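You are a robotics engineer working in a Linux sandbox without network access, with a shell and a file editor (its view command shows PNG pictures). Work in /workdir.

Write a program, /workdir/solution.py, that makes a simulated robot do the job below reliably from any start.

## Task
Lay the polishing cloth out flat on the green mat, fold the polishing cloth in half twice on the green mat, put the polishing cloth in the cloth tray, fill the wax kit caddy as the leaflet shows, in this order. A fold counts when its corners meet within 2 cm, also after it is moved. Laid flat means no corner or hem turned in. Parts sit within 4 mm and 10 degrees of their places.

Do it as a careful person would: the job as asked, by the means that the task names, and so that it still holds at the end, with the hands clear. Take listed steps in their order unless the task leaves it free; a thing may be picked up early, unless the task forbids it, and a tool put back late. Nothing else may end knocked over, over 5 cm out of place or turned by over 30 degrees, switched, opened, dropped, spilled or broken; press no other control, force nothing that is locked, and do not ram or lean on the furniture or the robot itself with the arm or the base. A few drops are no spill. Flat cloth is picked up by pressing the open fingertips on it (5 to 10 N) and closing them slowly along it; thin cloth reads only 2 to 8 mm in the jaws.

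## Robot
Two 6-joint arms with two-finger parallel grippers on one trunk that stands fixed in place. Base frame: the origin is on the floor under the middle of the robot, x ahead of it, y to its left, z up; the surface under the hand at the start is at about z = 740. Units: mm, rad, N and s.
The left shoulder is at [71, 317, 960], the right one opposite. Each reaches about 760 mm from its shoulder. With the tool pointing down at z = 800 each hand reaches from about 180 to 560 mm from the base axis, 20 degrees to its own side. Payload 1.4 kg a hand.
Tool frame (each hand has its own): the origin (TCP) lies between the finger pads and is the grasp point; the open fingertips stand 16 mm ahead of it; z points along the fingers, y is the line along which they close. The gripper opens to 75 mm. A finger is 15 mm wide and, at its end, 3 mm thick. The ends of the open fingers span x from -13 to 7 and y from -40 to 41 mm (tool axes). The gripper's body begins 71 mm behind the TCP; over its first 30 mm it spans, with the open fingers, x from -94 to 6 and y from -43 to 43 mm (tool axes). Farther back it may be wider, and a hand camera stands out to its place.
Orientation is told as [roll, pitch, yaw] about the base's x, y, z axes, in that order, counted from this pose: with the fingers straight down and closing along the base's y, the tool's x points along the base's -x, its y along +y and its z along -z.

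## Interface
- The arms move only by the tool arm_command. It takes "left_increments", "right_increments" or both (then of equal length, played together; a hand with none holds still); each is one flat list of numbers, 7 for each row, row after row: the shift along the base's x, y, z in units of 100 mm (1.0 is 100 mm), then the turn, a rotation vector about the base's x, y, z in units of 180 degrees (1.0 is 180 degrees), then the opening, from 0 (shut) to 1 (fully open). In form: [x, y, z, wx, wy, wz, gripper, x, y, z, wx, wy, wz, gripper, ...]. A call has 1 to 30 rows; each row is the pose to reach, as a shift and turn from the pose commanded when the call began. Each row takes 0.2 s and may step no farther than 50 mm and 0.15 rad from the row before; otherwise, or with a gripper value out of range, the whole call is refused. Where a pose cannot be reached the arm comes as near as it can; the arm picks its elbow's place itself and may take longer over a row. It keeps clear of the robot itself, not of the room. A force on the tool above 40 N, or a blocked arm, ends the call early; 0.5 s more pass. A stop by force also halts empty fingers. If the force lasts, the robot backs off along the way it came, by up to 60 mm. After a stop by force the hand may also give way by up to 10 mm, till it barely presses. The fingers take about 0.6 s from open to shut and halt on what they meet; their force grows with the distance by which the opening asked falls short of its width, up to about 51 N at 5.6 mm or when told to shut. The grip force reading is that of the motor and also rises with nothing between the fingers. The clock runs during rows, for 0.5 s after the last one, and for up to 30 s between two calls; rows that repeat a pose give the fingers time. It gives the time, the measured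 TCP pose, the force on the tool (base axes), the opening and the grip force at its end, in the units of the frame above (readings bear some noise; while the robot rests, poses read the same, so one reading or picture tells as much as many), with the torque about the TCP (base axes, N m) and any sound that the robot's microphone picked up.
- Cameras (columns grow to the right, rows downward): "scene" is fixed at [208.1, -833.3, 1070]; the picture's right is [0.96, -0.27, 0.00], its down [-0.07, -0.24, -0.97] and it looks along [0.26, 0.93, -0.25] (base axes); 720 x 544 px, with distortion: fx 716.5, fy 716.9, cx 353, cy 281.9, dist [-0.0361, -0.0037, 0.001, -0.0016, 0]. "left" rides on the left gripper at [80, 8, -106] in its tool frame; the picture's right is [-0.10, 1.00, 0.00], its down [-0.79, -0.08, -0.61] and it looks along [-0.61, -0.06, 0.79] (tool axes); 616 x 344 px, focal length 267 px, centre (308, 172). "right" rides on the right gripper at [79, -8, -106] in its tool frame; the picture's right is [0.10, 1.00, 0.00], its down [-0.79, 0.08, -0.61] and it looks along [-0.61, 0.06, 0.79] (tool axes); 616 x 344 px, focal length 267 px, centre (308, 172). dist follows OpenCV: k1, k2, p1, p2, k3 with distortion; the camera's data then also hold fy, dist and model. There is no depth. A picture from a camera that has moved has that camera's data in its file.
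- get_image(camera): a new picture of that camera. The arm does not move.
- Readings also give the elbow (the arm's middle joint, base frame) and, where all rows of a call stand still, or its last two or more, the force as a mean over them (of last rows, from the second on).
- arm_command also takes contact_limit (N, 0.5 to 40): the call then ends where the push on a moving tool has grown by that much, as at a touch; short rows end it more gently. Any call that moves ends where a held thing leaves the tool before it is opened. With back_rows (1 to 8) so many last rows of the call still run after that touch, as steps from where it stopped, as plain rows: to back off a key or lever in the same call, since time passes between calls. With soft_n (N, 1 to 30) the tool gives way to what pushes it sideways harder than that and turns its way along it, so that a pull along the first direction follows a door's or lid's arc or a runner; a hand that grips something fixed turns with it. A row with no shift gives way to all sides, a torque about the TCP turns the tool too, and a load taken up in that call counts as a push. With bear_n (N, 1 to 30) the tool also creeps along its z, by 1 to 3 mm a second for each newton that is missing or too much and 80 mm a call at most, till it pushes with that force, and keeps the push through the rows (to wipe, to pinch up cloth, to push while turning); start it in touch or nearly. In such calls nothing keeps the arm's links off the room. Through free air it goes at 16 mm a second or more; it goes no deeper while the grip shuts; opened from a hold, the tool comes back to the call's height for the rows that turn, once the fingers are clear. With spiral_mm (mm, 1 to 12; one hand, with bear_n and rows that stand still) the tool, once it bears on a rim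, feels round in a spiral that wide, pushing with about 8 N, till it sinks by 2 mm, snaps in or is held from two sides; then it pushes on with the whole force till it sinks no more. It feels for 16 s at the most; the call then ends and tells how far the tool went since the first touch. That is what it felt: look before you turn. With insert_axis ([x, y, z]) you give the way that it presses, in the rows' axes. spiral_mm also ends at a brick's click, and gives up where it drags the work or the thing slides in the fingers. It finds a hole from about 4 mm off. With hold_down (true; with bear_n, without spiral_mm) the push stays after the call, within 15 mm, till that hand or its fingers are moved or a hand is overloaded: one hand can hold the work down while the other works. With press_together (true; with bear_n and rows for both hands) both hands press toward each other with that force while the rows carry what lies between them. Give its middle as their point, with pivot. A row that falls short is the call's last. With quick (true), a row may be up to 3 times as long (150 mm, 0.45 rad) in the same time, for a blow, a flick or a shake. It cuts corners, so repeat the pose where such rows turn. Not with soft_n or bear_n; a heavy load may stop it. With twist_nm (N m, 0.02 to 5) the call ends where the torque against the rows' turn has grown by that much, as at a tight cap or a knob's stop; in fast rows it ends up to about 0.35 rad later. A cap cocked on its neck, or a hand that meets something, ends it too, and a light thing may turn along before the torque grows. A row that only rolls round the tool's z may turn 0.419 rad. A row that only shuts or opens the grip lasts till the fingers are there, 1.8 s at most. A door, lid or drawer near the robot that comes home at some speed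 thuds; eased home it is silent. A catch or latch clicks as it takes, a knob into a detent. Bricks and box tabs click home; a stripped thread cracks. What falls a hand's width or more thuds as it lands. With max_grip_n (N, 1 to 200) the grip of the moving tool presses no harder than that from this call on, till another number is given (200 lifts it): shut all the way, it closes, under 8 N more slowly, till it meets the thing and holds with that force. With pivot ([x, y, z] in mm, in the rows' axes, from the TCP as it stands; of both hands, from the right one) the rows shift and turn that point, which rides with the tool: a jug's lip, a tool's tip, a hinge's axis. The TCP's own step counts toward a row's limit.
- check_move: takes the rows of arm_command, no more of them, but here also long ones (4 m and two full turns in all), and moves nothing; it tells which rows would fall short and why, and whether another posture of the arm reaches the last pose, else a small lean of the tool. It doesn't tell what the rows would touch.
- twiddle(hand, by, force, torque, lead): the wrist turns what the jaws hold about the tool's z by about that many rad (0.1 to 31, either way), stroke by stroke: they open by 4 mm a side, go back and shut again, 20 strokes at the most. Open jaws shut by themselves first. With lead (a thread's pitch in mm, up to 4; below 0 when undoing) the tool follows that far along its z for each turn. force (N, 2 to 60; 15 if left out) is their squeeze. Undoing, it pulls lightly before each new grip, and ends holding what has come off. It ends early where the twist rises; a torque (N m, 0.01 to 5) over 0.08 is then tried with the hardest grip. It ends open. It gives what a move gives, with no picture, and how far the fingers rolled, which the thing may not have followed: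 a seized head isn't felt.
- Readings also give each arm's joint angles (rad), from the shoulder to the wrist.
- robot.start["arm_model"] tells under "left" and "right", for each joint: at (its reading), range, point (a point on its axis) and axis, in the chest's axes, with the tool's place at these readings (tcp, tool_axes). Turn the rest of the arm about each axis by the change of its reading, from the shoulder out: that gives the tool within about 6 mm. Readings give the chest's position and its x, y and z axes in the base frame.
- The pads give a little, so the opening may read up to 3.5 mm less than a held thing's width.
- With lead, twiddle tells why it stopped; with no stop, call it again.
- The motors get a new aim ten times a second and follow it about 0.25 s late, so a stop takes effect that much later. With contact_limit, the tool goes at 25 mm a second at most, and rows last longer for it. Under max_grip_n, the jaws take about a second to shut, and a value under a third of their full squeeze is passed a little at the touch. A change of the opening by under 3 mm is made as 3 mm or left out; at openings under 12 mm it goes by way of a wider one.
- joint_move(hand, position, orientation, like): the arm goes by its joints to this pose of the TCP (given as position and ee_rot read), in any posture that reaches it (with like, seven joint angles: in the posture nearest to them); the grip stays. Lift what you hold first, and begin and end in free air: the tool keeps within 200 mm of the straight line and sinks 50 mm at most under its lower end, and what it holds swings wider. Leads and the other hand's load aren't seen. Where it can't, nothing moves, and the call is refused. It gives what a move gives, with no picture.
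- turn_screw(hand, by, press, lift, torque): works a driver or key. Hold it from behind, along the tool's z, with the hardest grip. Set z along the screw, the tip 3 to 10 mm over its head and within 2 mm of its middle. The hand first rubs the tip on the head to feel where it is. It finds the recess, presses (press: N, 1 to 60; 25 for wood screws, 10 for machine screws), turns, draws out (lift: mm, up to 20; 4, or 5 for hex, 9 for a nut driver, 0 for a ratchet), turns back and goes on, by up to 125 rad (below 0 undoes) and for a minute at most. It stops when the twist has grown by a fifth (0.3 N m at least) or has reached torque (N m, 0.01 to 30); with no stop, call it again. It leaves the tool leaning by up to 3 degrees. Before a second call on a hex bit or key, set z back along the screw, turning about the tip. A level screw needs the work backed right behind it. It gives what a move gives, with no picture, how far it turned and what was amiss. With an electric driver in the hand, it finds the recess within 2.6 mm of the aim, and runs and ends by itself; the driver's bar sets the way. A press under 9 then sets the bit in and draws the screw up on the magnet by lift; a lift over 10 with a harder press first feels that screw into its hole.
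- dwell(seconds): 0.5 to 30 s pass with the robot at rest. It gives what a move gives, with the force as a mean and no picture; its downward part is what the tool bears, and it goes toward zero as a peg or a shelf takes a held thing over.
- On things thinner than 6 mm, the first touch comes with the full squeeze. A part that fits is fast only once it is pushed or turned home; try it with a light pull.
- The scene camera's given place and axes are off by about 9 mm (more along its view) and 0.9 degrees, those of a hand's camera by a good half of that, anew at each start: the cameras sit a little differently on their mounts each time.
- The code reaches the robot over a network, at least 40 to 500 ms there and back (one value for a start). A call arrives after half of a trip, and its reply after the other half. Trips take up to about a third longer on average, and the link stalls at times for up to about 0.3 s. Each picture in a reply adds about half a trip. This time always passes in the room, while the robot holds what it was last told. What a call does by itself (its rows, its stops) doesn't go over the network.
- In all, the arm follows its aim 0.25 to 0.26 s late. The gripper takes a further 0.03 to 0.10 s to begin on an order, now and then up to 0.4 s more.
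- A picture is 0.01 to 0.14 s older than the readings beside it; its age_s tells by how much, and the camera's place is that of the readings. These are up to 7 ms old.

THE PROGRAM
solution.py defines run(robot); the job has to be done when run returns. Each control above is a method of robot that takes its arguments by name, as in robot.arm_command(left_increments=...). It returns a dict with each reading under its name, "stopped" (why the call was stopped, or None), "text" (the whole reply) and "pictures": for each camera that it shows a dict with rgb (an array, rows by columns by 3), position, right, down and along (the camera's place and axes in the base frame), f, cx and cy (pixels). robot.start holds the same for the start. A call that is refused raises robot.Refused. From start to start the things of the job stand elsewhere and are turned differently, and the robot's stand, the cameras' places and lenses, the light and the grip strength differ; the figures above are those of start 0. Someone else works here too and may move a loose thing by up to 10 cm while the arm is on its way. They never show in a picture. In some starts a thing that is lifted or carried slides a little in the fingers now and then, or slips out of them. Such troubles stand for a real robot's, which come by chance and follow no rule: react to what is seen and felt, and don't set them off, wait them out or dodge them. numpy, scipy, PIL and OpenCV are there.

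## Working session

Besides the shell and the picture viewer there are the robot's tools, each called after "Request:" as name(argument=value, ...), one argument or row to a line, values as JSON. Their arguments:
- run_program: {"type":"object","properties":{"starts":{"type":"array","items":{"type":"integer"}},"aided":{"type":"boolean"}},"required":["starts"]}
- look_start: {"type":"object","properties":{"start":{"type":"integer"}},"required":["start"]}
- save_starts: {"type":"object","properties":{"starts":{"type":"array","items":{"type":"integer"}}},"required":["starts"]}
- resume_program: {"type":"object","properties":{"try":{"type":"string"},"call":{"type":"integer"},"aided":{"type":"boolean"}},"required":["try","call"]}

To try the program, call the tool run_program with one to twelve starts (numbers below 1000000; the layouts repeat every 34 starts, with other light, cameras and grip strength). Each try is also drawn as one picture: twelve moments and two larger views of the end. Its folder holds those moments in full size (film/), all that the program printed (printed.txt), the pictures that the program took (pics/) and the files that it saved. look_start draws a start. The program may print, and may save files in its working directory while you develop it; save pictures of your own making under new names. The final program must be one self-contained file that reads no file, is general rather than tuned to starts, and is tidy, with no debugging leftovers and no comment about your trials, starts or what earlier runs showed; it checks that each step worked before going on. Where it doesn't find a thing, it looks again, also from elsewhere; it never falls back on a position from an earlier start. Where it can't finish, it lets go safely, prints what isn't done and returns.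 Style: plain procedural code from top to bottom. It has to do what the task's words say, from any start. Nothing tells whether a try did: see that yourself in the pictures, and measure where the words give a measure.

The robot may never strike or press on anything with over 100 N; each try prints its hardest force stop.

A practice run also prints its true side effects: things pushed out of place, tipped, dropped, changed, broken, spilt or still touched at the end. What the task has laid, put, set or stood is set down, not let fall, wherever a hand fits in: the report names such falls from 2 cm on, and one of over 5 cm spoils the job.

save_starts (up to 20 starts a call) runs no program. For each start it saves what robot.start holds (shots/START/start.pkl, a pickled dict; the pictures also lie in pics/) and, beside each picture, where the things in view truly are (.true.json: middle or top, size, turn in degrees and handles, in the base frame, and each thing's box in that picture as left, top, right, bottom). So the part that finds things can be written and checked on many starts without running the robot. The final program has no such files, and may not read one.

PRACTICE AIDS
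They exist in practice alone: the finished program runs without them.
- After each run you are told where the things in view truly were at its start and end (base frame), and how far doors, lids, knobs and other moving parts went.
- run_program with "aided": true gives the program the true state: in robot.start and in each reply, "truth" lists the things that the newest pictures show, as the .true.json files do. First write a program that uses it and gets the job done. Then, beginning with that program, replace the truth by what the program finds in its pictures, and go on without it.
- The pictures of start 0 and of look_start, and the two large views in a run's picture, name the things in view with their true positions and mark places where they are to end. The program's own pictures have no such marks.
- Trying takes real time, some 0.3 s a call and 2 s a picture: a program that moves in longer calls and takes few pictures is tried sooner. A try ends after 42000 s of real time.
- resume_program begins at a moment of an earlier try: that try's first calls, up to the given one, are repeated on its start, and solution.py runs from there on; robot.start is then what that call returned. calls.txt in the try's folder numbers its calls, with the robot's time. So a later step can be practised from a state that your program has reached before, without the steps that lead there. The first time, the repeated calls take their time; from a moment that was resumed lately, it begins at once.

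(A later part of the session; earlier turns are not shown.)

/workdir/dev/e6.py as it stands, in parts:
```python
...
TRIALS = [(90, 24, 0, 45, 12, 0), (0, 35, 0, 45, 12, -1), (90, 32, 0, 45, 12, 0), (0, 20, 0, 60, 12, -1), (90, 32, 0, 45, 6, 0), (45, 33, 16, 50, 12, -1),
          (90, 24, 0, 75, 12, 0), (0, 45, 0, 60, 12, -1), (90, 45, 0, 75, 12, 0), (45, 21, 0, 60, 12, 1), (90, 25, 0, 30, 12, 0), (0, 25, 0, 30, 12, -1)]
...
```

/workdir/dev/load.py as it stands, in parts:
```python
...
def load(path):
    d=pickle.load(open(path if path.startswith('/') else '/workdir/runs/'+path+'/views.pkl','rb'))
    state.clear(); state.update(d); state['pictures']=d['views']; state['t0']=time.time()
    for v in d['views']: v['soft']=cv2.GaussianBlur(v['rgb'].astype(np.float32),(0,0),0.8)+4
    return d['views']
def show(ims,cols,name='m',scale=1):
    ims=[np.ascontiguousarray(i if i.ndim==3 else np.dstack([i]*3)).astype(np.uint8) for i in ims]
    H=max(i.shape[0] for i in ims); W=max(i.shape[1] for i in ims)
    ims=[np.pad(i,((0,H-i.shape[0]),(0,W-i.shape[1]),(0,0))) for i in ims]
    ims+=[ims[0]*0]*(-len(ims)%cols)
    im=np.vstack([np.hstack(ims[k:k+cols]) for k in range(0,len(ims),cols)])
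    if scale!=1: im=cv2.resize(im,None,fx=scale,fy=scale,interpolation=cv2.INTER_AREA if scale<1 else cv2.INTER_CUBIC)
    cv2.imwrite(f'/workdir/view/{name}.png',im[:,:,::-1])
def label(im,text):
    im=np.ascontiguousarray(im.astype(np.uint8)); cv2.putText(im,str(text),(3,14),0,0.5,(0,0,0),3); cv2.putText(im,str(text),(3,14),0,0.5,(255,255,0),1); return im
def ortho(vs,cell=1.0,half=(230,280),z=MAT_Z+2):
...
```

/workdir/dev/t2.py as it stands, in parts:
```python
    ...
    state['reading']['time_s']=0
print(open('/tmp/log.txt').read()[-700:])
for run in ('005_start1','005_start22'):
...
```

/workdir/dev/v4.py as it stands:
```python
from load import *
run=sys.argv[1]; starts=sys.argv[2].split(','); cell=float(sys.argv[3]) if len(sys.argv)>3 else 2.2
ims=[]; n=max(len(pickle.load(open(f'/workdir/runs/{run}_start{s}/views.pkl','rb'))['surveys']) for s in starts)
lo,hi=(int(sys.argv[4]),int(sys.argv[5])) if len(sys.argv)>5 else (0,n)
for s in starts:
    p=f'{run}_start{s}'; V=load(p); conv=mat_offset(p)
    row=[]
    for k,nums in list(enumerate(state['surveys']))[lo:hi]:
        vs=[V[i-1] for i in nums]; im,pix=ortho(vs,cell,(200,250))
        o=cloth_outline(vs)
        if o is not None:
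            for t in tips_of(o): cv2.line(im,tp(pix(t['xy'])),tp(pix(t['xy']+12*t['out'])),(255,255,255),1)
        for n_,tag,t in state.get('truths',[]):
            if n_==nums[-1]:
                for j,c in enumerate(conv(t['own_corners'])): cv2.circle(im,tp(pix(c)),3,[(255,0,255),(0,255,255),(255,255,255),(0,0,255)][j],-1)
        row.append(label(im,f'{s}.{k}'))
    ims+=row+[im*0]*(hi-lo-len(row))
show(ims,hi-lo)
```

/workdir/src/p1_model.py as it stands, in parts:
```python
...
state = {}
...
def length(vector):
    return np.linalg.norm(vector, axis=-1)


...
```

Request:
run_program(
  starts=[0,1,2,3,4,5,6,7,9,12,22,27],
  aided=true,
)

```text
start 0: the program ran to its end; ended at 329 s after 208 calls; force stops 0; side effects: none; picture: runs/008_start0/film.png
truly, at the start (base frame, mm): polishing cloth middle [389.0, 99.0, 767.0], its own corners [[392.0, 162.0, 744.0], [471.0, 117.0, 750.0], [313.0, 26.0, 744.0], [366.0, 171.0, 752.0]], 24% lying open; green mat top [440.0, 100.0, 743.0], turned -90.0 degrees; tray top [440.0, -255.0, 744.0], turned -90.0 degrees; wax kit caddy middle [607.0, 544.0, 755.0], turned 47.0 degrees; polish bottle middle [419.0, 408.0, 797.0], turned 140.0 degrees; glass rinse bottle middle [284.0, 472.0, 795.0], turned 106.0 degrees; tire gel bottle middle [330.0, 388.0, 790.0], turned 35.0 degrees; detailing brush middle [695.0, 348.0, 806.0], turned -95.0 degrees; car wax tin middle [353.0, 685.0, 763.0], turned -129.0 degrees; buffing pad middle [408.0, 509.0, 767.0], turned -121.0 degrees; waxing pad middle [514.0, 367.0, 767.0], turned -111.0 degrees; cloth tray middle [440.0, -255.0, 754.0], turned -90.0 degrees
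truly, at the end (base frame, mm): polishing cloth middle [409.0, 57.0, 751.0], its own corners [[557.0, 212.0, 744.0], [504.0, -77.0, 744.0], [298.0, -84.0, 756.0], [261.0, 200.0, 744.0]], 69% lying open; green mat top [440.0, 100.0, 743.0], turned -90.0 degrees; tray top [440.0, -255.0, 744.0], turned -90.0 degrees; wax kit caddy middle [607.0, 544.0, 755.0], turned 47.0 degrees; polish bottle middle [419.0, 408.0, 797.0], turned 140.0 degrees; glass rinse bottle middle [284.0, 472.0, 795.0], turned 106.0 degrees; tire gel bottle middle [330.0, 388.0, 790.0], turned 35.0 degrees; detailing brush middle [695.0, 348.0, 806.0], turned -95.0 degrees; buffing pad middle [408.0, 509.0, 767.0], turned -121.0 degrees; waxing pad middle [514.0, 367.0, 767.0], turned -111.0 degrees; cloth tray middle [440.0, -255.0, 754.0], turned -90.0 degrees; drying block middle [695.0, 348.0, 755.0], turned -95.0 degrees

start 1: the program ran to its end; ended at 395 s after 193 calls; force stops 0; side effects: none; picture: runs/008_start1/film.png
truly, at the start (base frame, mm): polishing cloth middle [450.0, -166.0, 762.0], its own corners [[504.0, -107.0, 744.0], [541.0, -196.0, 750.0], [363.0, -160.0, 744.0], [467.0, -101.0, 745.0]], 25% lying open; green mat top [490.0, -200.0, 743.0], turned -90.0 degrees; tray top [490.0, -555.0, 744.0], turned -90.0 degrees; wax kit caddy middle [592.0, 177.0, 755.0], turned -96.0 degrees; polish bottle middle [457.0, 300.0, 797.0], turned -69.0 degrees; glass rinse bottle middle [369.0, 351.0, 795.0], turned 49.0 degrees; tire gel bottle middle [722.0, 157.0, 790.0], turned -87.0 degrees; detailing brush middle [722.0, 75.0, 806.0], turned -99.0 degrees; car wax tin middle [411.0, 77.0, 763.0], turned -35.0 degrees; buffing pad middle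 [435.0, 218.0, 767.0], turned 82.0 degrees; waxing pad middle [362.0, 187.0, 767.0], turned -89.0 degrees; cloth tray middle [490.0, -555.0, 754.0], turned -90.0 degrees
truly, at the end (base frame, mm): polishing cloth middle [494.0, -231.0, 753.0], its own corners [[609.0, -67.0, 746.0], [617.0, -350.0, 751.0], [378.0, -377.0, 744.0], [429.0, -86.0, 745.0]], 55% lying open; green mat top [490.0, -200.0, 743.0], turned -90.0 degrees; tray top [490.0, -555.0, 744.0], turned -90.0 degrees; wax kit caddy middle [592.0, 177.0, 755.0], turned -96.0 degrees; polish bottle middle [457.0, 300.0, 797.0], turned -69.0 degrees; glass rinse bottle middle [369.0, 351.0, 795.0], turned 49.0 degrees; tire gel bottle middle [722.0, 157.0, 790.0], turned -87.0 degrees; detailing brush middle [722.0, 75.0, 806.0], turned -99.0 degrees; car wax tin middle [411.0, 77.0, 763.0], turned -35.0 degrees; buffing pad middle [435.0, 218.0, 767.0], turned 82.0 degrees; waxing pad middle [362.0, 187.0, 767.0], turned -89.0 degrees; cloth tray middle [490.0, -555.0, 754.0], turned -90.0 degrees; drying block middle [722.0, 75.0, 755.0], turned -99.0 degrees; leaflet middle [874.0, -118.0, 873.0], turned -88.0 degrees

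start 2: the program ran to its end; ended at 343 s after 209 calls; force stops 0; side effects: none; picture: runs/008_start2/film.png
truly, at the start (base frame, mm): polishing cloth middle [360.0, 182.0, 764.0], its own corners [[393.0, 230.0, 744.0], [458.0, 163.0, 760.0], [283.0, 141.0, 744.0], [343.0, 256.0, 744.0]], 27% lying open; green mat top [340.0, 150.0, 743.0], turned -90.0 degrees; tray top [340.0, -205.0, 744.0], turned -90.0 degrees; wax kit caddy middle [515.0, 562.0, 755.0], turned -155.0 degrees; polish bottle middle [380.0, 406.0, 797.0], turned 110.0 degrees; glass rinse bottle middle [315.0, 476.0, 795.0], turned -69.0 degrees; tire gel bottle middle [331.0, 599.0, 790.0], turned -42.0 degrees; detailing brush middle [576.0, 393.0, 806.0], turned -101.0 degrees; car wax tin middle [240.0, 410.0, 763.0], turned -86.0 degrees; buffing pad middle [251.0, 607.0, 767.0], turned 155.0 degrees; waxing pad middle [205.0, 516.0, 767.0], turned -77.0 degrees; cloth tray middle [340.0, -205.0, 754.0], turned -90.0 degrees; leaflet middle [665.0, 89.0, 873.0], turned -93.0 degrees
truly, at the end (base frame, mm): polishing cloth middle [373.0, 173.0, 752.0], its own corners [[494.0, 5.0, 750.0], [549.0, 241.0, 755.0], [269.0, 295.0, 744.0], [205.0, 32.0, 744.0]], 72% lying open; green mat top [340.0, 150.0, 743.0], turned -90.0 degrees; tray top [340.0, -205.0, 744.0], turned -90.0 degrees; wax kit caddy middle [515.0, 562.0, 755.0], turned -155.0 degrees; polish bottle middle [380.0, 406.0, 797.0], turned 110.0 degrees; glass rinse bottle middle [315.0, 476.0, 795.0], turned -69.0 degrees; tire gel bottle middle [331.0, 599.0, 790.0], turned -42.0 degrees; detailing brush middle [596.0, 406.0, 802.0], turned -91.0 degrees; car wax tin middle [240.0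, 410.0, 763.0], turned -86.0 degrees; buffing pad middle [251.0, 607.0, 767.0], turned 155.0 degrees; waxing pad middle [205.0, 516.0, 767.0], turned -77.0 degrees; drying block middle [577.0, 393.0, 755.0], turned -102.0 degrees; leaflet middle [665.0, 89.0, 873.0], turned -93.0 degrees; cloth tray middle [340.0, -205.0, 754.0], turned -90.0 degrees

start 3: the program ran to its end; ended at 422 s after 219 calls; force stops 0; side effects: none; picture: runs/008_start3/film.png
truly, at the start (base frame, mm): polishing cloth middle [461.0, 136.0, 765.0], its own corners [[501.0, 185.0, 744.0], [548.0, 113.0, 752.0], [355.0, 112.0, 744.0], [479.0, 203.0, 761.0]], 25% lying open; green mat top [440.0, 150.0, 743.0], turned -90.0 degrees; tray top [440.0, -205.0, 744.0], turned -90.0 degrees; wax kit caddy middle [543.0, 599.0, 755.0], turned 85.0 degrees; polish bottle middle [718.0, 475.0, 797.0], turned -14.0 degrees; glass rinse bottle middle [418.0, 590.0, 795.0], turned -120.0 degrees; tire gel bottle middle [524.0, 403.0, 790.0], turned 97.0 degrees; detailing brush middle [611.0, 412.0, 806.0], turned -85.0 degrees; car wax tin middle [282.0, 429.0, 763.0], turned -79.0 degrees; buffing pad middle [313.0, 587.0, 767.0], turned 23.0 degrees; waxing pad middle [310.0, 513.0, 767.0], turned -75.0 degrees; cloth tray middle [440.0, -205.0, 754.0], turned -90.0 degrees
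truly, at the end (base frame, mm): polishing cloth middle [425.0, 144.0, 753.0], its own corners [[411.0, 53.0, 744.0], [447.0, 373.0, 755.0], [487.0, 108.0, 760.0], [362.0, -51.0, 758.0]], 46% lying open; tray top [440.0, -205.0, 744.0], turned -90.0 degrees; wax kit caddy middle [543.0, 599.0, 755.0], turned 85.0 degrees; polish bottle middle [718.0, 475.0, 797.0], turned -14.0 degrees; glass rinse bottle middle [418.0, 590.0, 795.0], turned -120.0 degrees; tire gel bottle middle [524.0, 403.0, 790.0], turned 97.0 degrees; detailing brush middle [611.0, 412.0, 806.0], turned -85.0 degrees; car wax tin middle [282.0, 429.0, 763.0], turned -79.0 degrees; buffing pad middle [313.0, 587.0, 767.0], turned 23.0 degrees; waxing pad middle [310.0, 513.0, 767.0], turned -75.0 degrees; drying block middle [611.0, 412.0, 755.0], turned -85.0 degrees; cloth tray middle [440.0, -205.0, 754.0], turned -90.0 degrees

start 4: the program ran to its end; ended at 399 s after 219 calls; force stops 0; side effects: none; picture: runs/008_start4/film.png
truly, at the start (base frame, mm): polishing cloth middle [337.0, -153.0, 762.0], its own corners [[360.0, -83.0, 744.0], [425.0, -150.0, 751.0], [248.0, -175.0, 744.0], [312.0, -76.0, 744.0]], 24% lying open; green mat top [390.0, -100.0, 743.0], turned -90.0 degrees; tray top [390.0, -455.0, 744.0], turned -90.0 degrees; wax kit caddy middle [534.0, 318.0, 755.0], turned 103.0 degrees; polish bottle middle [380.0, 207.0, 797.0], turned 167.0 degrees; glass rinse bottle middle [318.0, 456.0, 795.0], turned 12.0 degrees; tire gel bottle middle [479.0, 145.0, 790.0], turned 3.0 degrees; detailing brush middle [617.0, 118.0, 806.0], turned -89.0 degrees; car wax tin middle [289.0, 181.0, 763.0], turned -95.0 degrees; buffing pad middle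 [256.0, 255.0, 767.0], turned 77.0 degrees; waxing pad middle [261.0, 346.0, 767.0], turned -127.0 degrees; drying block middle [617.0, 118.0, 755.0], turned -89.0 degrees; cloth tray middle [390.0, -455.0, 754.0], turned -90.0 degrees
truly, at the end (base frame, mm): polishing cloth middle [425.0, -108.0, 752.0], its own corners [[321.0, -235.0, 744.0], [285.0, 50.0, 744.0], [565.0, 45.0, 746.0], [541.0, -259.0, 751.0]], 67% lying open; green mat top [390.0, -100.0, 743.0], turned -90.0 degrees; tray top [390.0, -455.0, 744.0], turned -90.0 degrees; wax kit caddy middle [534.0, 318.0, 755.0], turned 103.0 degrees; polish bottle middle [380.0, 207.0, 797.0], turned 167.0 degrees; glass rinse bottle middle [318.0, 456.0, 795.0], turned 12.0 degrees; tire gel bottle middle [479.0, 145.0, 790.0], turned 3.0 degrees; detailing brush middle [617.0, 118.0, 806.0], turned -89.0 degrees; car wax tin middle [289.0, 181.0, 763.0], turned -95.0 degrees; buffing pad middle [256.0, 255.0, 767.0], turned 77.0 degrees; waxing pad middle [261.0, 346.0, 767.0], turned -127.0 degrees; drying block middle [617.0, 118.0, 755.0], turned -89.0 degrees; leaflet middle [781.0, -82.0, 873.0], turned -90.0 degrees; cloth tray middle [390.0, -455.0, 754.0], turned -90.0 degrees

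start 5: the program ran to its end; ended at 351 s after 227 calls; force stops 0; side effects: none; picture: runs/008_start5/film.png
truly, at the start (base frame, mm): polishing cloth middle [392.0, 108.0, 764.0], its own corners [[403.0, 176.0, 746.0], [485.0, 132.0, 750.0], [333.0, 54.0, 744.0], [378.0, 186.0, 746.0]], 26% lying open; green mat top [390.0, 100.0, 743.0], turned -90.0 degrees; tray top [390.0, -255.0, 744.0], turned -90.0 degrees; wax kit caddy middle [490.0, 491.0, 755.0], turned -90.0 degrees; polish bottle middle [371.0, 427.0, 797.0], turned -96.0 degrees; glass rinse bottle middle [369.0, 361.0, 795.0], turned 114.0 degrees; tire gel bottle middle [314.0, 484.0, 790.0], turned -84.0 degrees; detailing brush middle [652.0, 375.0, 806.0], turned -98.0 degrees; car wax tin middle [276.0, 388.0, 763.0], turned 148.0 degrees; buffing pad middle [371.0, 590.0, 767.0], turned 158.0 degrees; waxing pad middle [286.0, 560.0, 767.0], turned -135.0 degrees; cloth tray middle [390.0, -255.0, 754.0], turned -90.0 degrees
truly, at the end (base frame, mm): polishing cloth middle [325.0, 103.0, 757.0], its own corners [[292.0, -52.0, 744.0], [447.0, 90.0, 747.0], [328.0, 244.0, 744.0], [404.0, 46.0, 746.0]], 33% lying open; green mat top [390.0, 100.0, 743.0], turned -90.0 degrees; tray top [390.0, -255.0, 744.0], turned -90.0 degrees; wax kit caddy middle [490.0, 491.0, 755.0], turned -90.0 degrees; polish bottle middle [371.0, 427.0, 797.0], turned -96.0 degrees; glass rinse bottle middle [369.0, 361.0, 795.0], turned 114.0 degrees; tire gel bottle middle [314.0, 484.0, 790.0], turned -84.0 degrees; detailing brush middle [652.0, 375.0, 806.0], turned -98.0 degrees; car wax tin middle [276.0, 388.0, 763.0], turned 148.0 degrees; buffing pad middle [371.0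, 590.0, 767.0], turned 158.0 degrees; waxing pad middle [286.0, 560.0, 767.0], turned -135.0 degrees; cloth tray middle [390.0, -255.0, 754.0], turned -90.0 degrees; drying block middle [652.0, 375.0, 755.0], turned -98.0 degrees

start 6: the program ran to its end; ended at 341 s after 224 calls; force stops 0; side effects: none; picture: runs/008_start6/film.png
truly, at the start (base frame, mm): polishing cloth middle [341.0, 68.0, 762.0], its own corners [[376.0, 119.0, 744.0], [446.0, 52.0, 758.0], [257.0, 36.0, 744.0], [318.0, 134.0, 744.0]], 24% lying open; green mat top [340.0, 0.0, 743.0], turned -90.0 degrees; tray top [340.0, -355.0, 744.0], turned -90.0 degrees; wax kit caddy middle [447.0, 417.0, 755.0], turned 81.0 degrees; polish bottle middle [314.0, 347.0, 797.0], turned -54.0 degrees; glass rinse bottle middle [210.0, 431.0, 795.0], turned 132.0 degrees; tire gel bottle middle [319.0, 425.0, 790.0], turned 40.0 degrees; detailing brush middle [576.0, 262.0, 806.0], turned -82.0 degrees; car wax tin middle [225.0, 275.0, 763.0], turned -117.0 degrees; buffing pad middle [320.0, 574.0, 767.0], turned -76.0 degrees; waxing pad middle [177.0, 361.0, 767.0], turned -74.0 degrees; cloth tray middle [340.0, -355.0, 754.0], turned -90.0 degrees; drying block middle [576.0, 262.0, 755.0], turned -82.0 degrees
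truly, at the end (base frame, mm): polishing cloth middle [479.0, -33.0, 759.0], its own corners [[496.0, 168.0, 755.0], [544.0, -134.0, 741.0], [567.0, -91.0, 747.0], [303.0, -6.0, 755.0]], 44% lying open; green mat top [340.0, 0.0, 743.0], turned -90.0 degrees; tray top [340.0, -355.0, 744.0], turned -90.0 degrees; wax kit caddy middle [447.0, 417.0, 755.0], turned 81.0 degrees; polish bottle middle [314.0, 347.0, 797.0], turned -54.0 degrees; glass rinse bottle middle [210.0, 431.0, 795.0], turned 132.0 degrees; tire gel bottle middle [319.0, 425.0, 790.0], turned 40.0 degrees; detailing brush middle [576.0, 262.0, 806.0], turned -82.0 degrees; car wax tin middle [225.0, 275.0, 763.0], turned -117.0 degrees; buffing pad middle [320.0, 574.0, 767.0], turned -76.0 degrees; waxing pad middle [177.0, 361.0, 767.0], turned -74.0 degrees; drying block middle [576.0, 262.0, 755.0], turned -82.0 degrees; leaflet middle [721.0, -29.0, 873.0], turned -100.0 degrees; cloth tray middle [340.0, -355.0, 754.0], turned -90.0 degrees

start 7: the program ran to its end; ended at 337 s after 203 calls; force stops 0; side effects: none; picture: runs/008_start7/film.png
truly, at the start (base frame, mm): polishing cloth middle [418.0, 170.0, 760.0], its own corners [[464.0, 241.0, 744.0], [524.0, 157.0, 772.0], [326.0, 135.0, 744.0], [382.0, 237.0, 744.0]], 24% lying open; green mat top [440.0, 150.0, 743.0], turned -90.0 degrees; tray top [440.0, -205.0, 744.0], turned -90.0 degrees; wax kit caddy middle [528.0, 525.0, 755.0], turned -98.0 degrees; polish bottle middle [676.0, 562.0, 797.0], turned 71.0 degrees; glass rinse bottle middle [393.0, 539.0, 795.0], turned -167.0 degrees; tire gel bottle middle [262.0, 670.0, 790.0], turned 96.0 degrees; detailing brush middle [689.0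, 409.0, 806.0], turned -112.0 degrees; car wax tin middle [319.0, 425.0, 763.0], turned 47.0 degrees; buffing pad middle [323.0, 620.0, 767.0], turned 86.0 degrees; waxing pad middle [313.0, 508.0, 767.0], turned -93.0 degrees; cloth tray middle [440.0, -205.0, 754.0], turned -90.0 degrees
truly, at the end (base frame, mm): polishing cloth middle [450.0, 143.0, 754.0], its own corners [[573.0, 243.0, 744.0], [566.0, 13.0, 746.0], [537.0, 158.0, 744.0], [294.0, 270.0, 771.0]], 42% lying open; green mat top [440.0, 150.0, 743.0], turned -90.0 degrees; tray top [440.0, -205.0, 744.0], turned -90.0 degrees; wax kit caddy middle [528.0, 525.0, 755.0], turned -98.0 degrees; polish bottle middle [676.0, 562.0, 797.0], turned 71.0 degrees; glass rinse bottle middle [393.0, 539.0, 795.0], turned -167.0 degrees; tire gel bottle middle [262.0, 670.0, 790.0], turned 96.0 degrees; detailing brush middle [689.0, 409.0, 806.0], turned -112.0 degrees; car wax tin middle [319.0, 425.0, 763.0], turned 47.0 degrees; buffing pad middle [323.0, 620.0, 767.0], turned 86.0 degrees; waxing pad middle [313.0, 508.0, 767.0], turned -93.0 degrees; drying block middle [689.0, 409.0, 755.0], turned -112.0 degrees; cloth tray middle [440.0, -205.0, 754.0], turned -90.0 degrees; leaflet middle [849.0, 279.0, 873.0], turned -93.0 degrees

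start 9: the program ran to its end; ended at 348 s after 202 calls; force stops 0; side effects: none; picture: runs/008_start9/film.png
truly, at the start (base frame, mm): polishing cloth middle [438.0, 32.0, 762.0], its own corners [[487.0, 84.0, 744.0], [531.0, 5.0, 750.0], [352.0, 22.0, 744.0], [467.0, 112.0, 745.0]], 28% lying open; green mat top [440.0, 0.0, 743.0], turned -90.0 degrees; tray top [440.0, -355.0, 744.0], turned -90.0 degrees; wax kit caddy middle [600.0, 385.0, 755.0], turned 9.0 degrees; polish bottle middle [639.0, 75.0, 797.0], turned -17.0 degrees; glass rinse bottle middle [409.0, 434.0, 795.0], turned -153.0 degrees; tire gel bottle middle [395.0, 374.0, 790.0], turned -83.0 degrees; detailing brush middle [589.0, 256.0, 806.0], turned -91.0 degrees; car wax tin middle [407.0, 282.0, 763.0], turned -174.0 degrees; buffing pad middle [359.0, 531.0, 767.0], turned -110.0 degrees; waxing pad middle [321.0, 321.0, 767.0], turned 113.0 degrees; drying block middle [589.0, 256.0, 755.0], turned -91.0 degrees; cloth tray middle [440.0, -355.0, 754.0], turned -90.0 degrees
truly, at the end (base frame, mm): polishing cloth middle [388.0, 4.0, 748.0], its own corners [[315.0, 157.0, 746.0], [535.0, 8.0, 747.0], [395.0, -231.0, 758.0], [498.0, 86.0, 744.0]], 50% lying open; green mat top [440.0, 0.0, 743.0], turned -90.0 degrees; tray top [440.0, -355.0, 744.0], turned -90.0 degrees; wax kit caddy middle [600.0, 385.0, 755.0], turned 9.0 degrees; polish bottle middle [639.0, 75.0, 797.0], turned -17.0 degrees; glass rinse bottle middle [409.0, 434.0, 795.0], turned -153.0 degrees; tire gel bottle middle [395.0, 374.0, 790.0], turned -83.0 degrees; detailing brush middle [589.0, 256.0, 806.0], turned -91.0 degrees; car wax tin middle [407.0, 282.0, 763.0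], turned -174.0 degrees; buffing pad middle [359.0, 531.0, 767.0], turned -110.0 degrees; waxing pad middle [321.0, 321.0, 767.0], turned 113.0 degrees; cloth tray middle [440.0, -355.0, 754.0], turned -90.0 degrees; drying block middle [589.0, 256.0, 755.0], turned -91.0 degrees; leaflet middle [816.0, -16.0, 873.0], turned -99.0 degrees

start 12: the program ran to its end; ended at 385 s after 223 calls; force stops 0; side effects: none; picture: runs/008_start12/film.png
truly, at the start (base frame, mm): polishing cloth middle [457.0, -191.0, 763.0], its own corners [[481.0, -133.0, 744.0], [550.0, -188.0, 753.0], [380.0, -238.0, 752.0], [435.0, -118.0, 744.0]], 27% lying open; green mat top [440.0, -150.0, 743.0], turned -90.0 degrees; tray top [440.0, -505.0, 744.0], turned -90.0 degrees; wax kit caddy middle [542.0, 205.0, 755.0], turned -92.0 degrees; polish bottle middle [393.0, 131.0, 797.0], turned 130.0 degrees; glass rinse bottle middle [499.0, 372.0, 795.0], turned -47.0 degrees; tire gel bottle middle [432.0, 261.0, 790.0], turned -68.0 degrees; detailing brush middle [665.0, 164.0, 806.0], turned -88.0 degrees; car wax tin middle [284.0, 114.0, 763.0], turned -74.0 degrees; buffing pad middle [426.0, 362.0, 767.0], turned 93.0 degrees; waxing pad middle [308.0, 233.0, 767.0], turned 11.0 degrees
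truly, at the end (base frame, mm): polishing cloth middle [355.0, -129.0, 757.0], its own corners [[414.0, -311.0, 744.0], [417.0, -195.0, 744.0], [365.0, 20.0, 744.0], [412.0, -183.0, 746.0]], 32% lying open; tray top [440.0, -505.0, 744.0], turned -90.0 degrees; wax kit caddy middle [542.0, 205.0, 755.0], turned -92.0 degrees; polish bottle middle [393.0, 131.0, 797.0], turned 130.0 degrees; glass rinse bottle middle [499.0, 372.0, 795.0], turned -47.0 degrees; tire gel bottle middle [432.0, 261.0, 790.0], turned -68.0 degrees; detailing brush middle [665.0, 164.0, 806.0], turned -88.0 degrees; car wax tin middle [284.0, 114.0, 763.0], turned -74.0 degrees; buffing pad middle [426.0, 362.0, 767.0], turned 93.0 degrees; waxing pad middle [308.0, 233.0, 767.0], turned 11.0 degrees; drying block middle [665.0, 164.0, 755.0], turned -88.0 degrees

start 22: the program ran to its end; ended at 383 s after 222 calls; force stops 0; side effects: none; picture: runs/008_start22/film.png
truly, at the start (base frame, mm): polishing cloth middle [421.0, 269.0, 761.0], its own corners [[453.0, 328.0, 744.0], [526.0, 259.0, 755.0], [322.0, 226.0, 744.0], [386.0, 346.0, 744.0]], 25% lying open; green mat top [440.0, 250.0, 743.0], turned -90.0 degrees; tray top [440.0, -105.0, 744.0], turned -90.0 degrees; wax kit caddy middle [523.0, 600.0, 755.0], turned -84.0 degrees; polish bottle middle [328.0, 576.0, 797.0], turned 75.0 degrees; glass rinse bottle middle [366.0, 686.0, 795.0], turned -177.0 degrees; tire gel bottle middle [395.0, 537.0, 790.0], turned 39.0 degrees; detailing brush middle [674.0, 400.0, 806.0], turned -107.0 degrees; car wax tin middle [450.0, 796.0, 763.0], turned -177.0 degrees; buffing pad middle [294.0, 656.0, 767.0], turned -65.0 degrees; waxing pad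 middle [328.0, 779.0, 767.0], turned 32.0 degrees; cloth tray middle [440.0, -105.0, 754.0], turned -90.0 degrees
truly, at the end (base frame, mm): polishing cloth middle [361.0, 226.0, 754.0], its own corners [[382.0, 224.0, 747.0], [327.0, 22.0, 762.0], [395.0, 102.0, 752.0], [353.0, 425.0, 755.0]], 39% lying open; green mat top [440.0, 250.0, 743.0], turned -90.0 degrees; tray top [440.0, -105.0, 744.0], turned -90.0 degrees; wax kit caddy middle [523.0, 600.0, 755.0], turned -84.0 degrees; polish bottle middle [328.0, 576.0, 797.0], turned 75.0 degrees; glass rinse bottle middle [366.0, 686.0, 795.0], turned -177.0 degrees; tire gel bottle middle [395.0, 537.0, 790.0], turned 39.0 degrees; detailing brush middle [674.0, 400.0, 806.0], turned -107.0 degrees; car wax tin middle [450.0, 796.0, 763.0], turned -177.0 degrees; buffing pad middle [294.0, 656.0, 767.0], turned -65.0 degrees; waxing pad middle [328.0, 779.0, 767.0], turned 32.0 degrees; cloth tray middle [440.0, -105.0, 754.0], turned -90.0 degrees; drying block middle [674.0, 400.0, 755.0], turned -107.0 degrees

start 27: the program ran to its end; ended at 317 s after 198 calls; force stops 0; side effects: none; picture: runs/008_start27/film.png
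truly, at the start (base frame, mm): polishing cloth middle [460.0, 42.0, 763.0], its own corners [[501.0, 97.0, 744.0], [550.0, 19.0, 753.0], [366.0, 30.0, 744.0], [478.0, 117.0, 744.0]], 25% lying open; green mat top [490.0, 0.0, 743.0], turned -90.0 degrees; tray top [490.0, -355.0, 744.0], turned -90.0 degrees; wax kit caddy middle [665.0, 468.0, 755.0], turned -125.0 degrees; polish bottle middle [344.0, 302.0, 797.0], turned -160.0 degrees; glass rinse bottle middle [428.0, 270.0, 795.0], turned 48.0 degrees; tire gel bottle middle [618.0, 254.0, 790.0], turned 109.0 degrees; detailing brush middle [754.0, 264.0, 806.0], turned -83.0 degrees; car wax tin middle [506.0, 277.0, 763.0], turned 74.0 degrees; buffing pad middle [373.0, 409.0, 767.0], turned 80.0 degrees; waxing pad middle [411.0, 548.0, 767.0], turned 7.0 degrees
truly, at the end (base frame, mm): polishing cloth middle [469.0, 1.0, 749.0], its own corners [[414.0, -229.0, 752.0], [599.0, 49.0, 744.0], [376.0, 217.0, 743.0], [614.0, -38.0, 744.0]], 49% lying open; green mat top [490.0, 0.0, 743.0], turned -90.0 degrees; tray top [490.0, -355.0, 744.0], turned -90.0 degrees; wax kit caddy middle [665.0, 468.0, 755.0], turned -125.0 degrees; polish bottle middle [344.0, 302.0, 797.0], turned -160.0 degrees; glass rinse bottle middle [428.0, 270.0, 795.0], turned 48.0 degrees; tire gel bottle middle [618.0, 254.0, 790.0], turned 109.0 degrees; detailing brush middle [754.0, 264.0, 806.0], turned -83.0 degrees; car wax tin middle [506.0, 277.0, 763.0], turned 74.0 degrees; buffing pad middle [373.0, 409.0, 767.0], turned 80.0 degrees; waxing pad middle [411.0, 548.0, 767.0], turned 7.0 degrees; cloth tray middle [490.0, -355.0, 754.0], turned -90.0 degrees; leaflet middle [843.0, -67.0, 873.0], turned -97.0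 degrees; drying block middle [754.0, 264.0, 755.0], turned -83.0 degrees
```

```bash
cd /workdir && grep -H "TRIAL" runs/008_start*/log.txt | sed 's/runs\/008_//; s/\/log.txt//' | sort -k5,5n; for s in 0 1 2 3 4 5 6 7 9 12 22 27; do echo "== $s: $(grep -E 'ACT|PINCHED|GIVEUP|FLAT|TRUTH survey' runs/008_start$s/log.txt | awk '{ if ($3=="ACT") printf " | %s",$4; else if ($3=="PINCHED") printf " %s%s",$4,$5; else if ($3=="TRUTH") {for(i=1;i<=NF;i++) if($i=="open") printf " o=%s",$(i+1)} else printf " %s",$0 }')"; done
```

```text
start5: 178.6   867 TRIAL 1 (0, 35, 0, 45, 12, -1) held 2.7 tilt -0.0
start22: 167.5   764 TRIAL 2 (90, 32, 0, 45, 12, 0) held 0.0 tilt -0.0
start3: 169.0   731 TRIAL 3 (0, 20, 0, 60, 12, -1) held 2.8 tilt -0.0
start9: 157.5   695 TRIAL 4 (90, 32, 0, 45, 6, 0) held 0.0 tilt 10.420139166626027
start6: 169.3   762 TRIAL 6 (90, 24, 0, 75, 12, 0) held 2.7 tilt -0.0
start4: 206.2   981 TRIAL 8 (90, 45, 0, 75, 12, 0) held 2.3 tilt -0.0
start12: 143.3   715 TRIAL 9 (45, 21, 0, 60, 12, 1) held 2.6 tilt -0.0
start2: 220.4  1159 TRIAL 10 (90, 25, 0, 30, 12, 0) held 2.6 tilt -0.0
start7: 208.6   913 TRIAL 11 (0, 25, 0, 30, 12, -1) held 0.0 tilt -0.0
== 0:  o=0.24 | tail [8.4] o=0.25 | tail [2.6] o=0.38 | diagonal [3.0,2.8] o=0.37 | diagonal [3.2,3.2] o=0.43 | edge [2.8,2.6] o=0.62 | edge [2.6,2.8] o=0.41 | edge [1.8,3.0]  328.5  1609 GIVEUP the cloth would not lie flat
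== 1:  o=0.25 | tail [2.6] o=0.37 | tail [2.6] o=0.36 | diagonal [3.0,3.7] o=0.28 | diagonal [2.6,2.6] o=0.38 | edge [2.6,0.0] o=0.43 | edge [3.0,2.6] o=0.57 | edge [0.0,8.5]  395.0  1860 GIVEUP the cloth would not lie flat
== 2:  o=0.27 | tail [4.6] o=0.28 | tail [3.3] o=0.35 | tail [3.0] o=0.45 | diagonal [2.3,4.6] o=0.49 [2.6] | edge [1.7,1.7] o=0.78 | diagonal [4.3,0.0] o=0.72 | diagonal [1.7,0.0]  343.3  1687 GIVEUP the cloth would not lie flat
== 3:  o=0.25 | tail [2.5] o=0.38 | diagonal [4.7,2.2] o=0.42 [2.8] | diagonal [3.7,4.3] o=0.43 | edge [0.0,3.4] o=0.47 | edge [2.8,3.7] o=0.7 | edge [3.1,2.8] o=0.56 | tail [2.5]  421.6  2005 GIVEUP the cloth would not lie flat
== 4:  o=0.24 | tail [3.5] o=0.4 | tail [3.5] o=0.36 | diagonal [3.7,3.0] o=0.34 [2.3] | edge [3.7,1.8] o=0.58 | tail [2.3] o=0.43 | diagonal [2.5,1.8] o=0.5 | edge [3.2,2.1]  398.8  1981 GIVEUP the cloth would not lie flat
== 5:  o=0.26 | tail [4.5] o=0.25 | tail [2.4] o=0.3 | diagonal [2.4,4.5] o=0.33 [2.7] | edge [2.7,4.2] o=0.32 | edge [2.7,4.2] o=0.36 | edge [3.3,3.6] o=0.37 | edge [2.1,4.5]  351.1  1868 GIVEUP the cloth would not lie flat
== 6:  o=0.24 | tail [4.8] o=0.29 | tail [2.4] o=0.49 | diagonal [2.7,0.0] o=0.48 [2.7] | edge [3.1,3.7] o=0.55 | edge [2.0,8.2] o=0.46 | edge [2.4,3.1] o=0.38 | edge [8.2,9.9]  341.1  1661 GIVEUP the cloth would not lie flat
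== 7:  o=0.24 | tail [2.7] o=0.44 | tail [0.0] o=0.43 | tail [2.7] o=0.43 | diagonal [3.0,1.9] o=0.54 [0.0] | edge [2.7,0.0] o=0.49 | edge [2.7,0.0] o=0.46 | edge [2.4,2.7]  336.9  1468 GIVEUP the cloth would not lie flat
== 9:  o=0.28 | tail [4.0] o=0.4 | diagonal [6.0,2.5] o=0.48 [0.0] | edge [0.0,3.0] o=0.5 | edge [0.0,3.2] o=0.51 | edge [0.0,3.0] o=0.5 | edge [0.0,2.8] o=0.51 | edge [0.2,3.5]  347.5  1437 GIVEUP the cloth would not lie flat
== 12:  o=0.27 | tail [2.9] o=0.37 | diagonal [3.1,3.3] o=0.41 [2.6] | edge [3.5,2.4] o=0.49 | edge [8.8,2.6] o=0.41 | edge [4.2,4.2] o=0.37 | edge [3.7,4.2] o=0.32 | tail [3.3]  385.4  2130 GIVEUP the cloth would not lie flat
== 22:  o=0.25 | tail [4.4] o=0.3 | diagonal [3.6,2.5] o=0.51 [0.0] | edge [0.0,2.5] o=0.54 | edge [2.6,2.3] o=0.68 | edge [2.3,2.1] o=0.42 | tail [2.9] o=0.51 | diagonal [2.9,2.3]  382.8  1735 GIVEUP the cloth would not lie flat
== 27:  o=0.25 | tail [4.2] o=0.37 | diagonal [4.2,2.7] o=0.44 | edge [1.8,3.3] o=0.8 | edge [0.0,3.6] o=0.82 | edge [0.0,2.7] o=0.8 | diagonal [3.0,3.3] o=0.47 | edge [0.0,3.0]  316.4  1475 GIVEUP the cloth would not lie flat
```

```bash
cd /workdir/dev && python3 v4.py 008 0,1,2,3,4,5 2.2 0 7
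```

```text
(no output)
```

View /workdir/view/m.png

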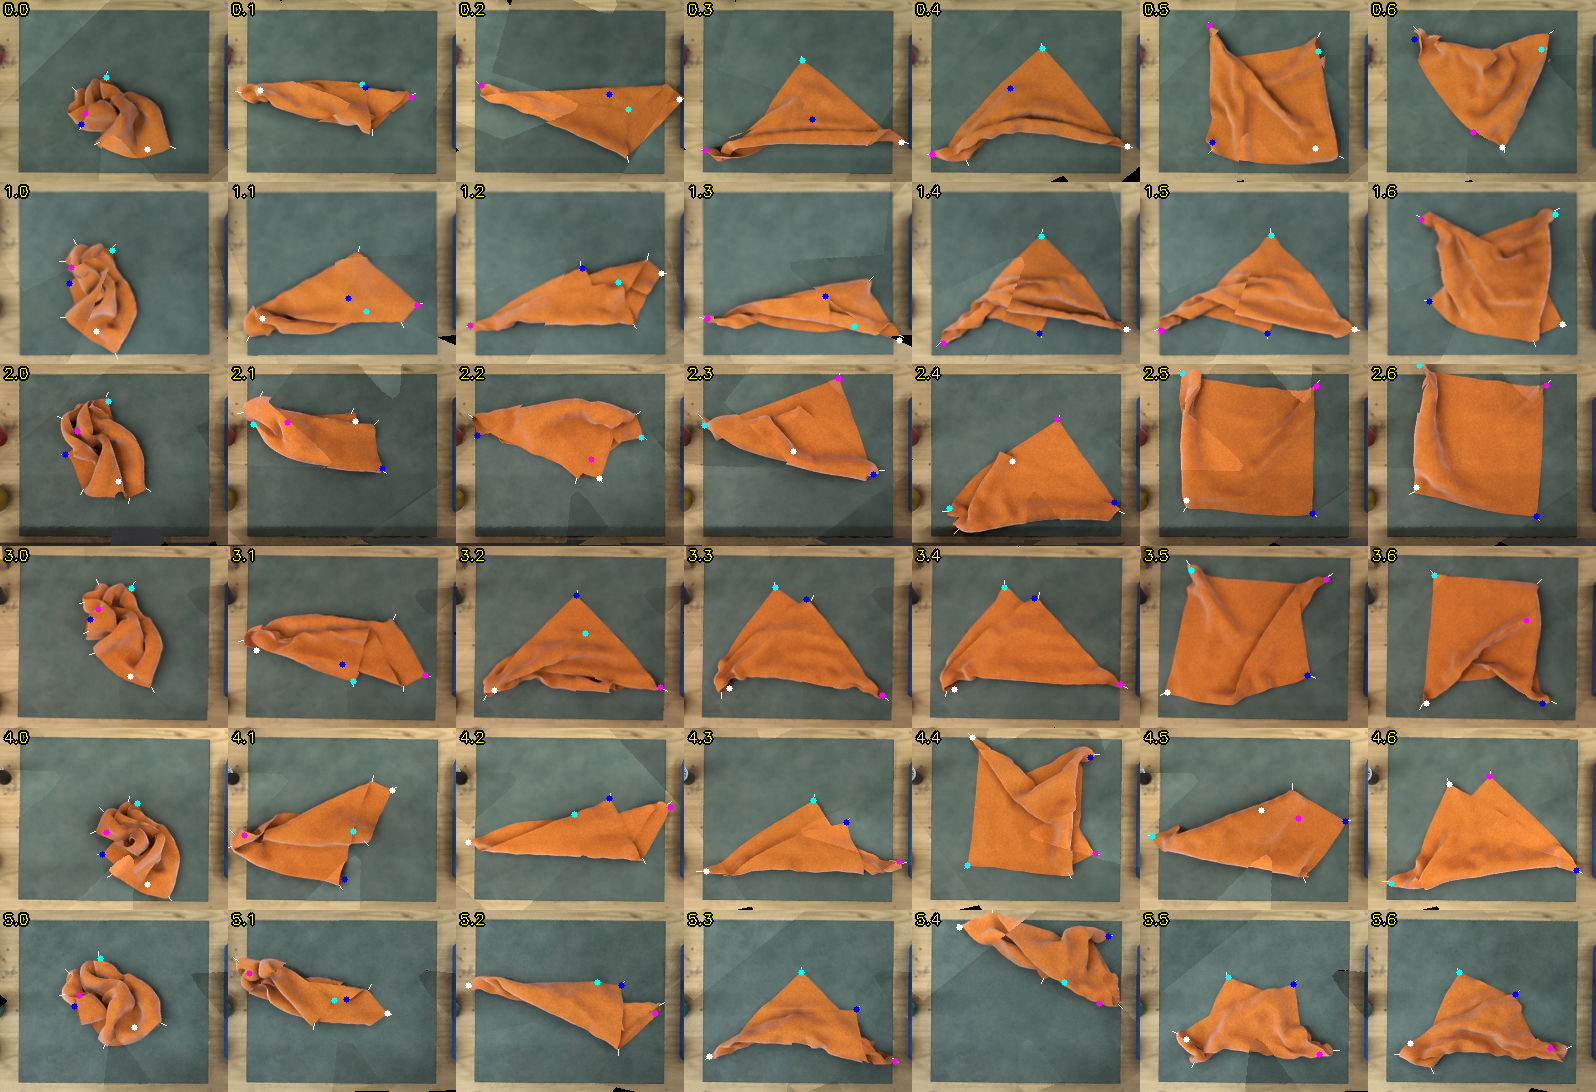

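```bash
cd /workdir/dev && python3 v4.py 008 6,7,9,12,22,27 2.2 0 7 && python3 - <<'E'
from load import *
for s in [0,1,2,3,4,5,6,7,9,12,22,27]:
    S4=[];D=[]
    for run in ('007','008'):
        load(f'{run}_start{s}')
        for n,tag,t in state['truths']:
            c=np.array(t['own_corners']); S4.append(length(c-np.roll(c,-1,0))); D.append(length(c[:2]-c[2:]))
    print(s,np.max(S4,0),np.max(D,0))
print(t)
E
grep -E "TRUTH|ACT|PINCHED" /workdir/runs/008_start27/log.txt | cut -c1-230
```

```text
0 [349.4 291.  320.5 295.5] [441.6 363.9]
1 [339.3 293.8 349.5 282.5] [435.9 347.4]
2 [349.3 286.9 337.5 289.1] [417.2 421.8]
3 [349.  289.6 321.  294.5] [429.7 440.1]
4 [345.4 282.6 342.  288.3] [450.5 426.6]
5 [343.2 284.2 355.3 287.8] [439.1 441. ]
6 [295.6 282.  340.6 264.1] [272.2 433.7]
7 [351.6 284.  338.1 274.2] [403.4 434.1]
9 [351.4 293.  353.7 272.9] [413.9 149. ]
12 [278.  245.5 325.1 273.6] [382.7 446.6]
22 [353.  282.9 334.1 284.7] [427.5 425.3]
27 [342.1 293.8 345.6 297.9] [443.4 361.4]
{'name': 'polishing cloth', 'centre': [466.0, 2.0, 749.0], 'corners': [[377.0, 217.0, 745.0], [384.0, -217.0, 751.0], [607.0, -41.0, 744.0], [599.0, 49.0, 744.0]], 'top_z': 778.0, 'own_corners': [[384.0, -217.0, 751.0], [599.0, 49.0, 744.0], [377.0, 217.0, 745.0], [607.0, -41.0, 744.0]], 'lies_open': 0.47}
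  48.5   106 TRUTH survey [[11, 97, 1], [60, 19, 10], [-124, 30, 1], [-12, 117, 1]] open 0.25 top 80.0 sides [ 93. 185. 142.  30.] diag [151. 122.]
  48.5   106 ACT tail [-164.8   -2.8]
  66.6   230 PINCHED [4.2]
  71.7   283 TRUTH hanging [[60, -430, 142], [-3, -447, 244], [6, -376, 452], [-37, -353, 254]] open 0.12 top 472.0 sides [121. 220. 204. 167.] diag [319. 100.]
  91.4   379 TRUTH survey [[22, -152, 1], [-85, -62, 1], [-83, 185, 4], [-105, -36, 1]] open 0.37 top 31.0 sides [140. 247. 222. 172.] diag [353.  33.]
  91.4   380 ACT diagonal 400.7564572916927
 110.2   473 PINCHED [4.2, 2.7]
 114.7   507 TRUTH hanging [[188, -211, 269], [174, 94, 139], [172, 137, 304], [189, 40, 117]] open 0.16 top 331.0 sides [332. 171. 211. 293.] diag [350.  60.]
 119.8   550 TRUTH held [[-108, -218, 6], [48, 83, 1], [-107, 135, 28], [75, 17, 1]] open 0.42 top 49.0 sides [339. 166. 219. 298.] diag [354.  71.]
 136.3   606 TRUTH survey [[-108, -217, 6], [48, 83, 1], [-102, 137, 34], [75, 17, 1]] open 0.44 top 42.0 sides [338. 163. 216. 297.] diag [355.  71.]
 136.3   607 ACT edge 1.0 [array([46.7, 83.1]), array([-110.4, -217.9])] [np.float64(4.8)]
 154.0   709 PINCHED [1.8, 3.3]
 158.1   746 TRUTH hanging [[-203, -160, 326], [-197, -127, 47], [-173, 125, 54], [-192, 117, 278]] open 0.14 top 348.0 sides [281. 253. 225. 281.] diag [395. 336.]
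 163.6   786 TRUTH held [[112, -158, 10], [-200, -131, 0], [-179, 162, 1], [58, 122, 6]] open 0.78 top 27.0 sides [313. 294. 240. 285.] diag [433. 361.]
 178.3   826 TRUTH survey [[125, -155, 2], [-200, -131, 0], [-179, 162, 1], [56, 123, 1]] open 0.8 top 26.0 sides [326. 294. 238. 286.] diag [439. 361.]
 178.3   827 ACT edge -1.0 [array([-198.3, -129.4]), array([ 123.6, -148.7])] [np.float64(8.1)]
 197.3   921 PINCHED [0.0, 3.6]
 212.1   960 TRUTH survey [[128, -161, 2], [-193, -134, 0], [-181, 157, 1], [54, 118, 1]] open 0.82 top 20.0 sides [322. 291. 238. 289.] diag [443. 353.]
 212.1   962 ACT edge -1.0 [array([-191.9, -133.3]), array([ 129.5, -157.3])] [np.float64(6.2)]
 233.3  1038 PINCHED [0.0, 2.7]
 250.9  1084 TRUTH survey [[97, -185, 1], [-193, -135, 1], [-181, 157, 1], [57, 97, 2]] open 0.8 top 25.0 sides [294. 292. 245. 285.] diag [441. 341.]
 250.9  1086 ACT diagonal 437.018607582249
 268.8  1191 PINCHED [3.0, 3.3]
 273.1  1243 TRUTH hanging [[178, -212, 270], [194, 67, 75], [156, 182, 240], [178, -23, 80]] open 0.17 top 295.0 sides [341. 205. 261. 268.] diag [396.  92.]
 278.1  1295 TRUTH held [[-102, -216, 5], [109, 49, 1], [-110, 218, 2], [117, -40, 1]] open 0.45 top 35.0 sides [339. 277. 344. 281.] diag [434.  89.]
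 293.4  1358 TRUTH survey [[-106, -217, 8], [109, 49, 1], [-113, 217, 2], [117, -41, 1]] open 0.47 top 35.0 sides [342. 278. 346. 284.] diag [434.  90.]
 293.4  1361 ACT edge 1.0 [array([108.9,  49.1]), array([-108.3, -216.5])] [np.float64(5.6), np.float64(5.3)]
 313.1  1463 PINCHED [0.0, 3.0]
```

View /workdir/view/m.png

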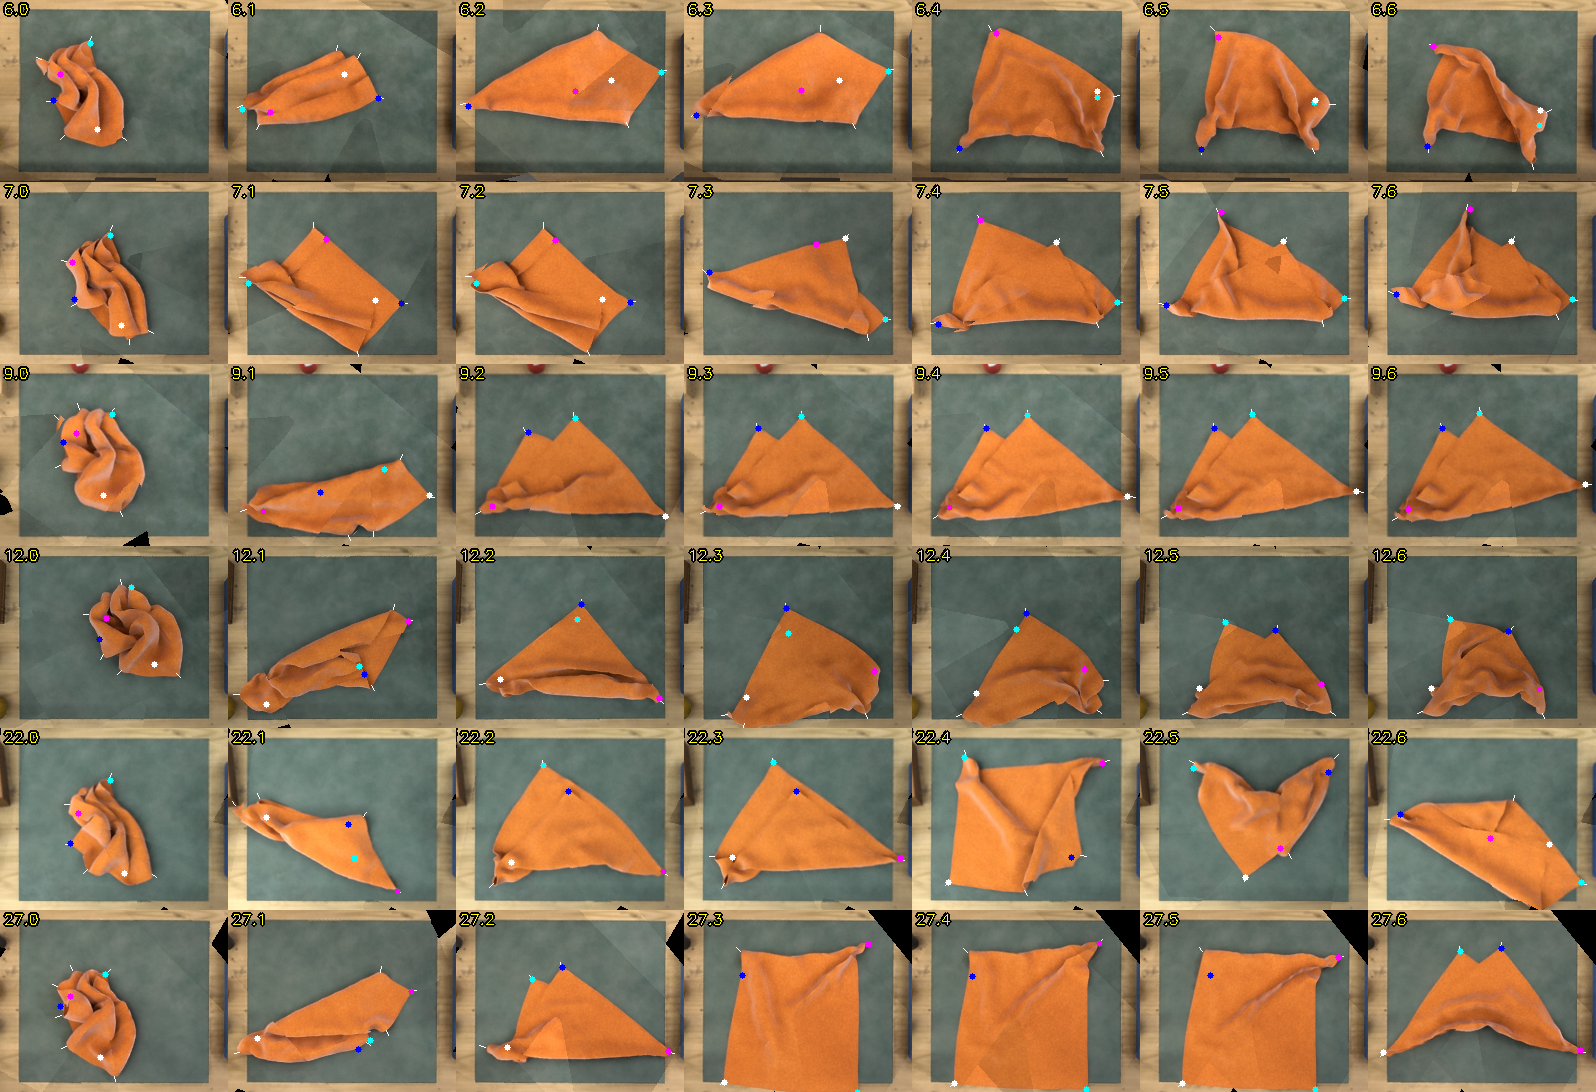

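```bash
cd /workdir/dev && cat > v6.py <<'E'
from load import *
ims=[]
for p in sorted(glob.glob(f'/workdir/runs/{sys.argv[1]}_start*/views.pkl')):
    V=load(p)
    for number,first,width,tip,nums in state.get('battery',[]):
        vs=[v for v in V[first:first+3]]
        row=[cv2.resize(v['rgb'][70:250,200:440],None,fx=1.3,fy=1.3) for v in vs]
        im,pix=ortho([V[i-1] for i in nums],0.8,(300,300))
        c=pix(tip['xy']); im=np.pad(im,((200,200),(200,200),(0,0)))[c[1]+200-70:c[1]+200+164,c[0]+200-156:c[0]+200+156]
        ims.append((number,label(np.hstack(row+[im]),f"{p.split('/')[-2]} {TRIALS[number]} w {width}")))
ims.sort(key=lambda a:a[0])
show([i for n,i in ims[:5]],1); show([i for n,i in ims[5:]],1,'m2')
E
python3 v6.py 008
```

```text
(no output)
```

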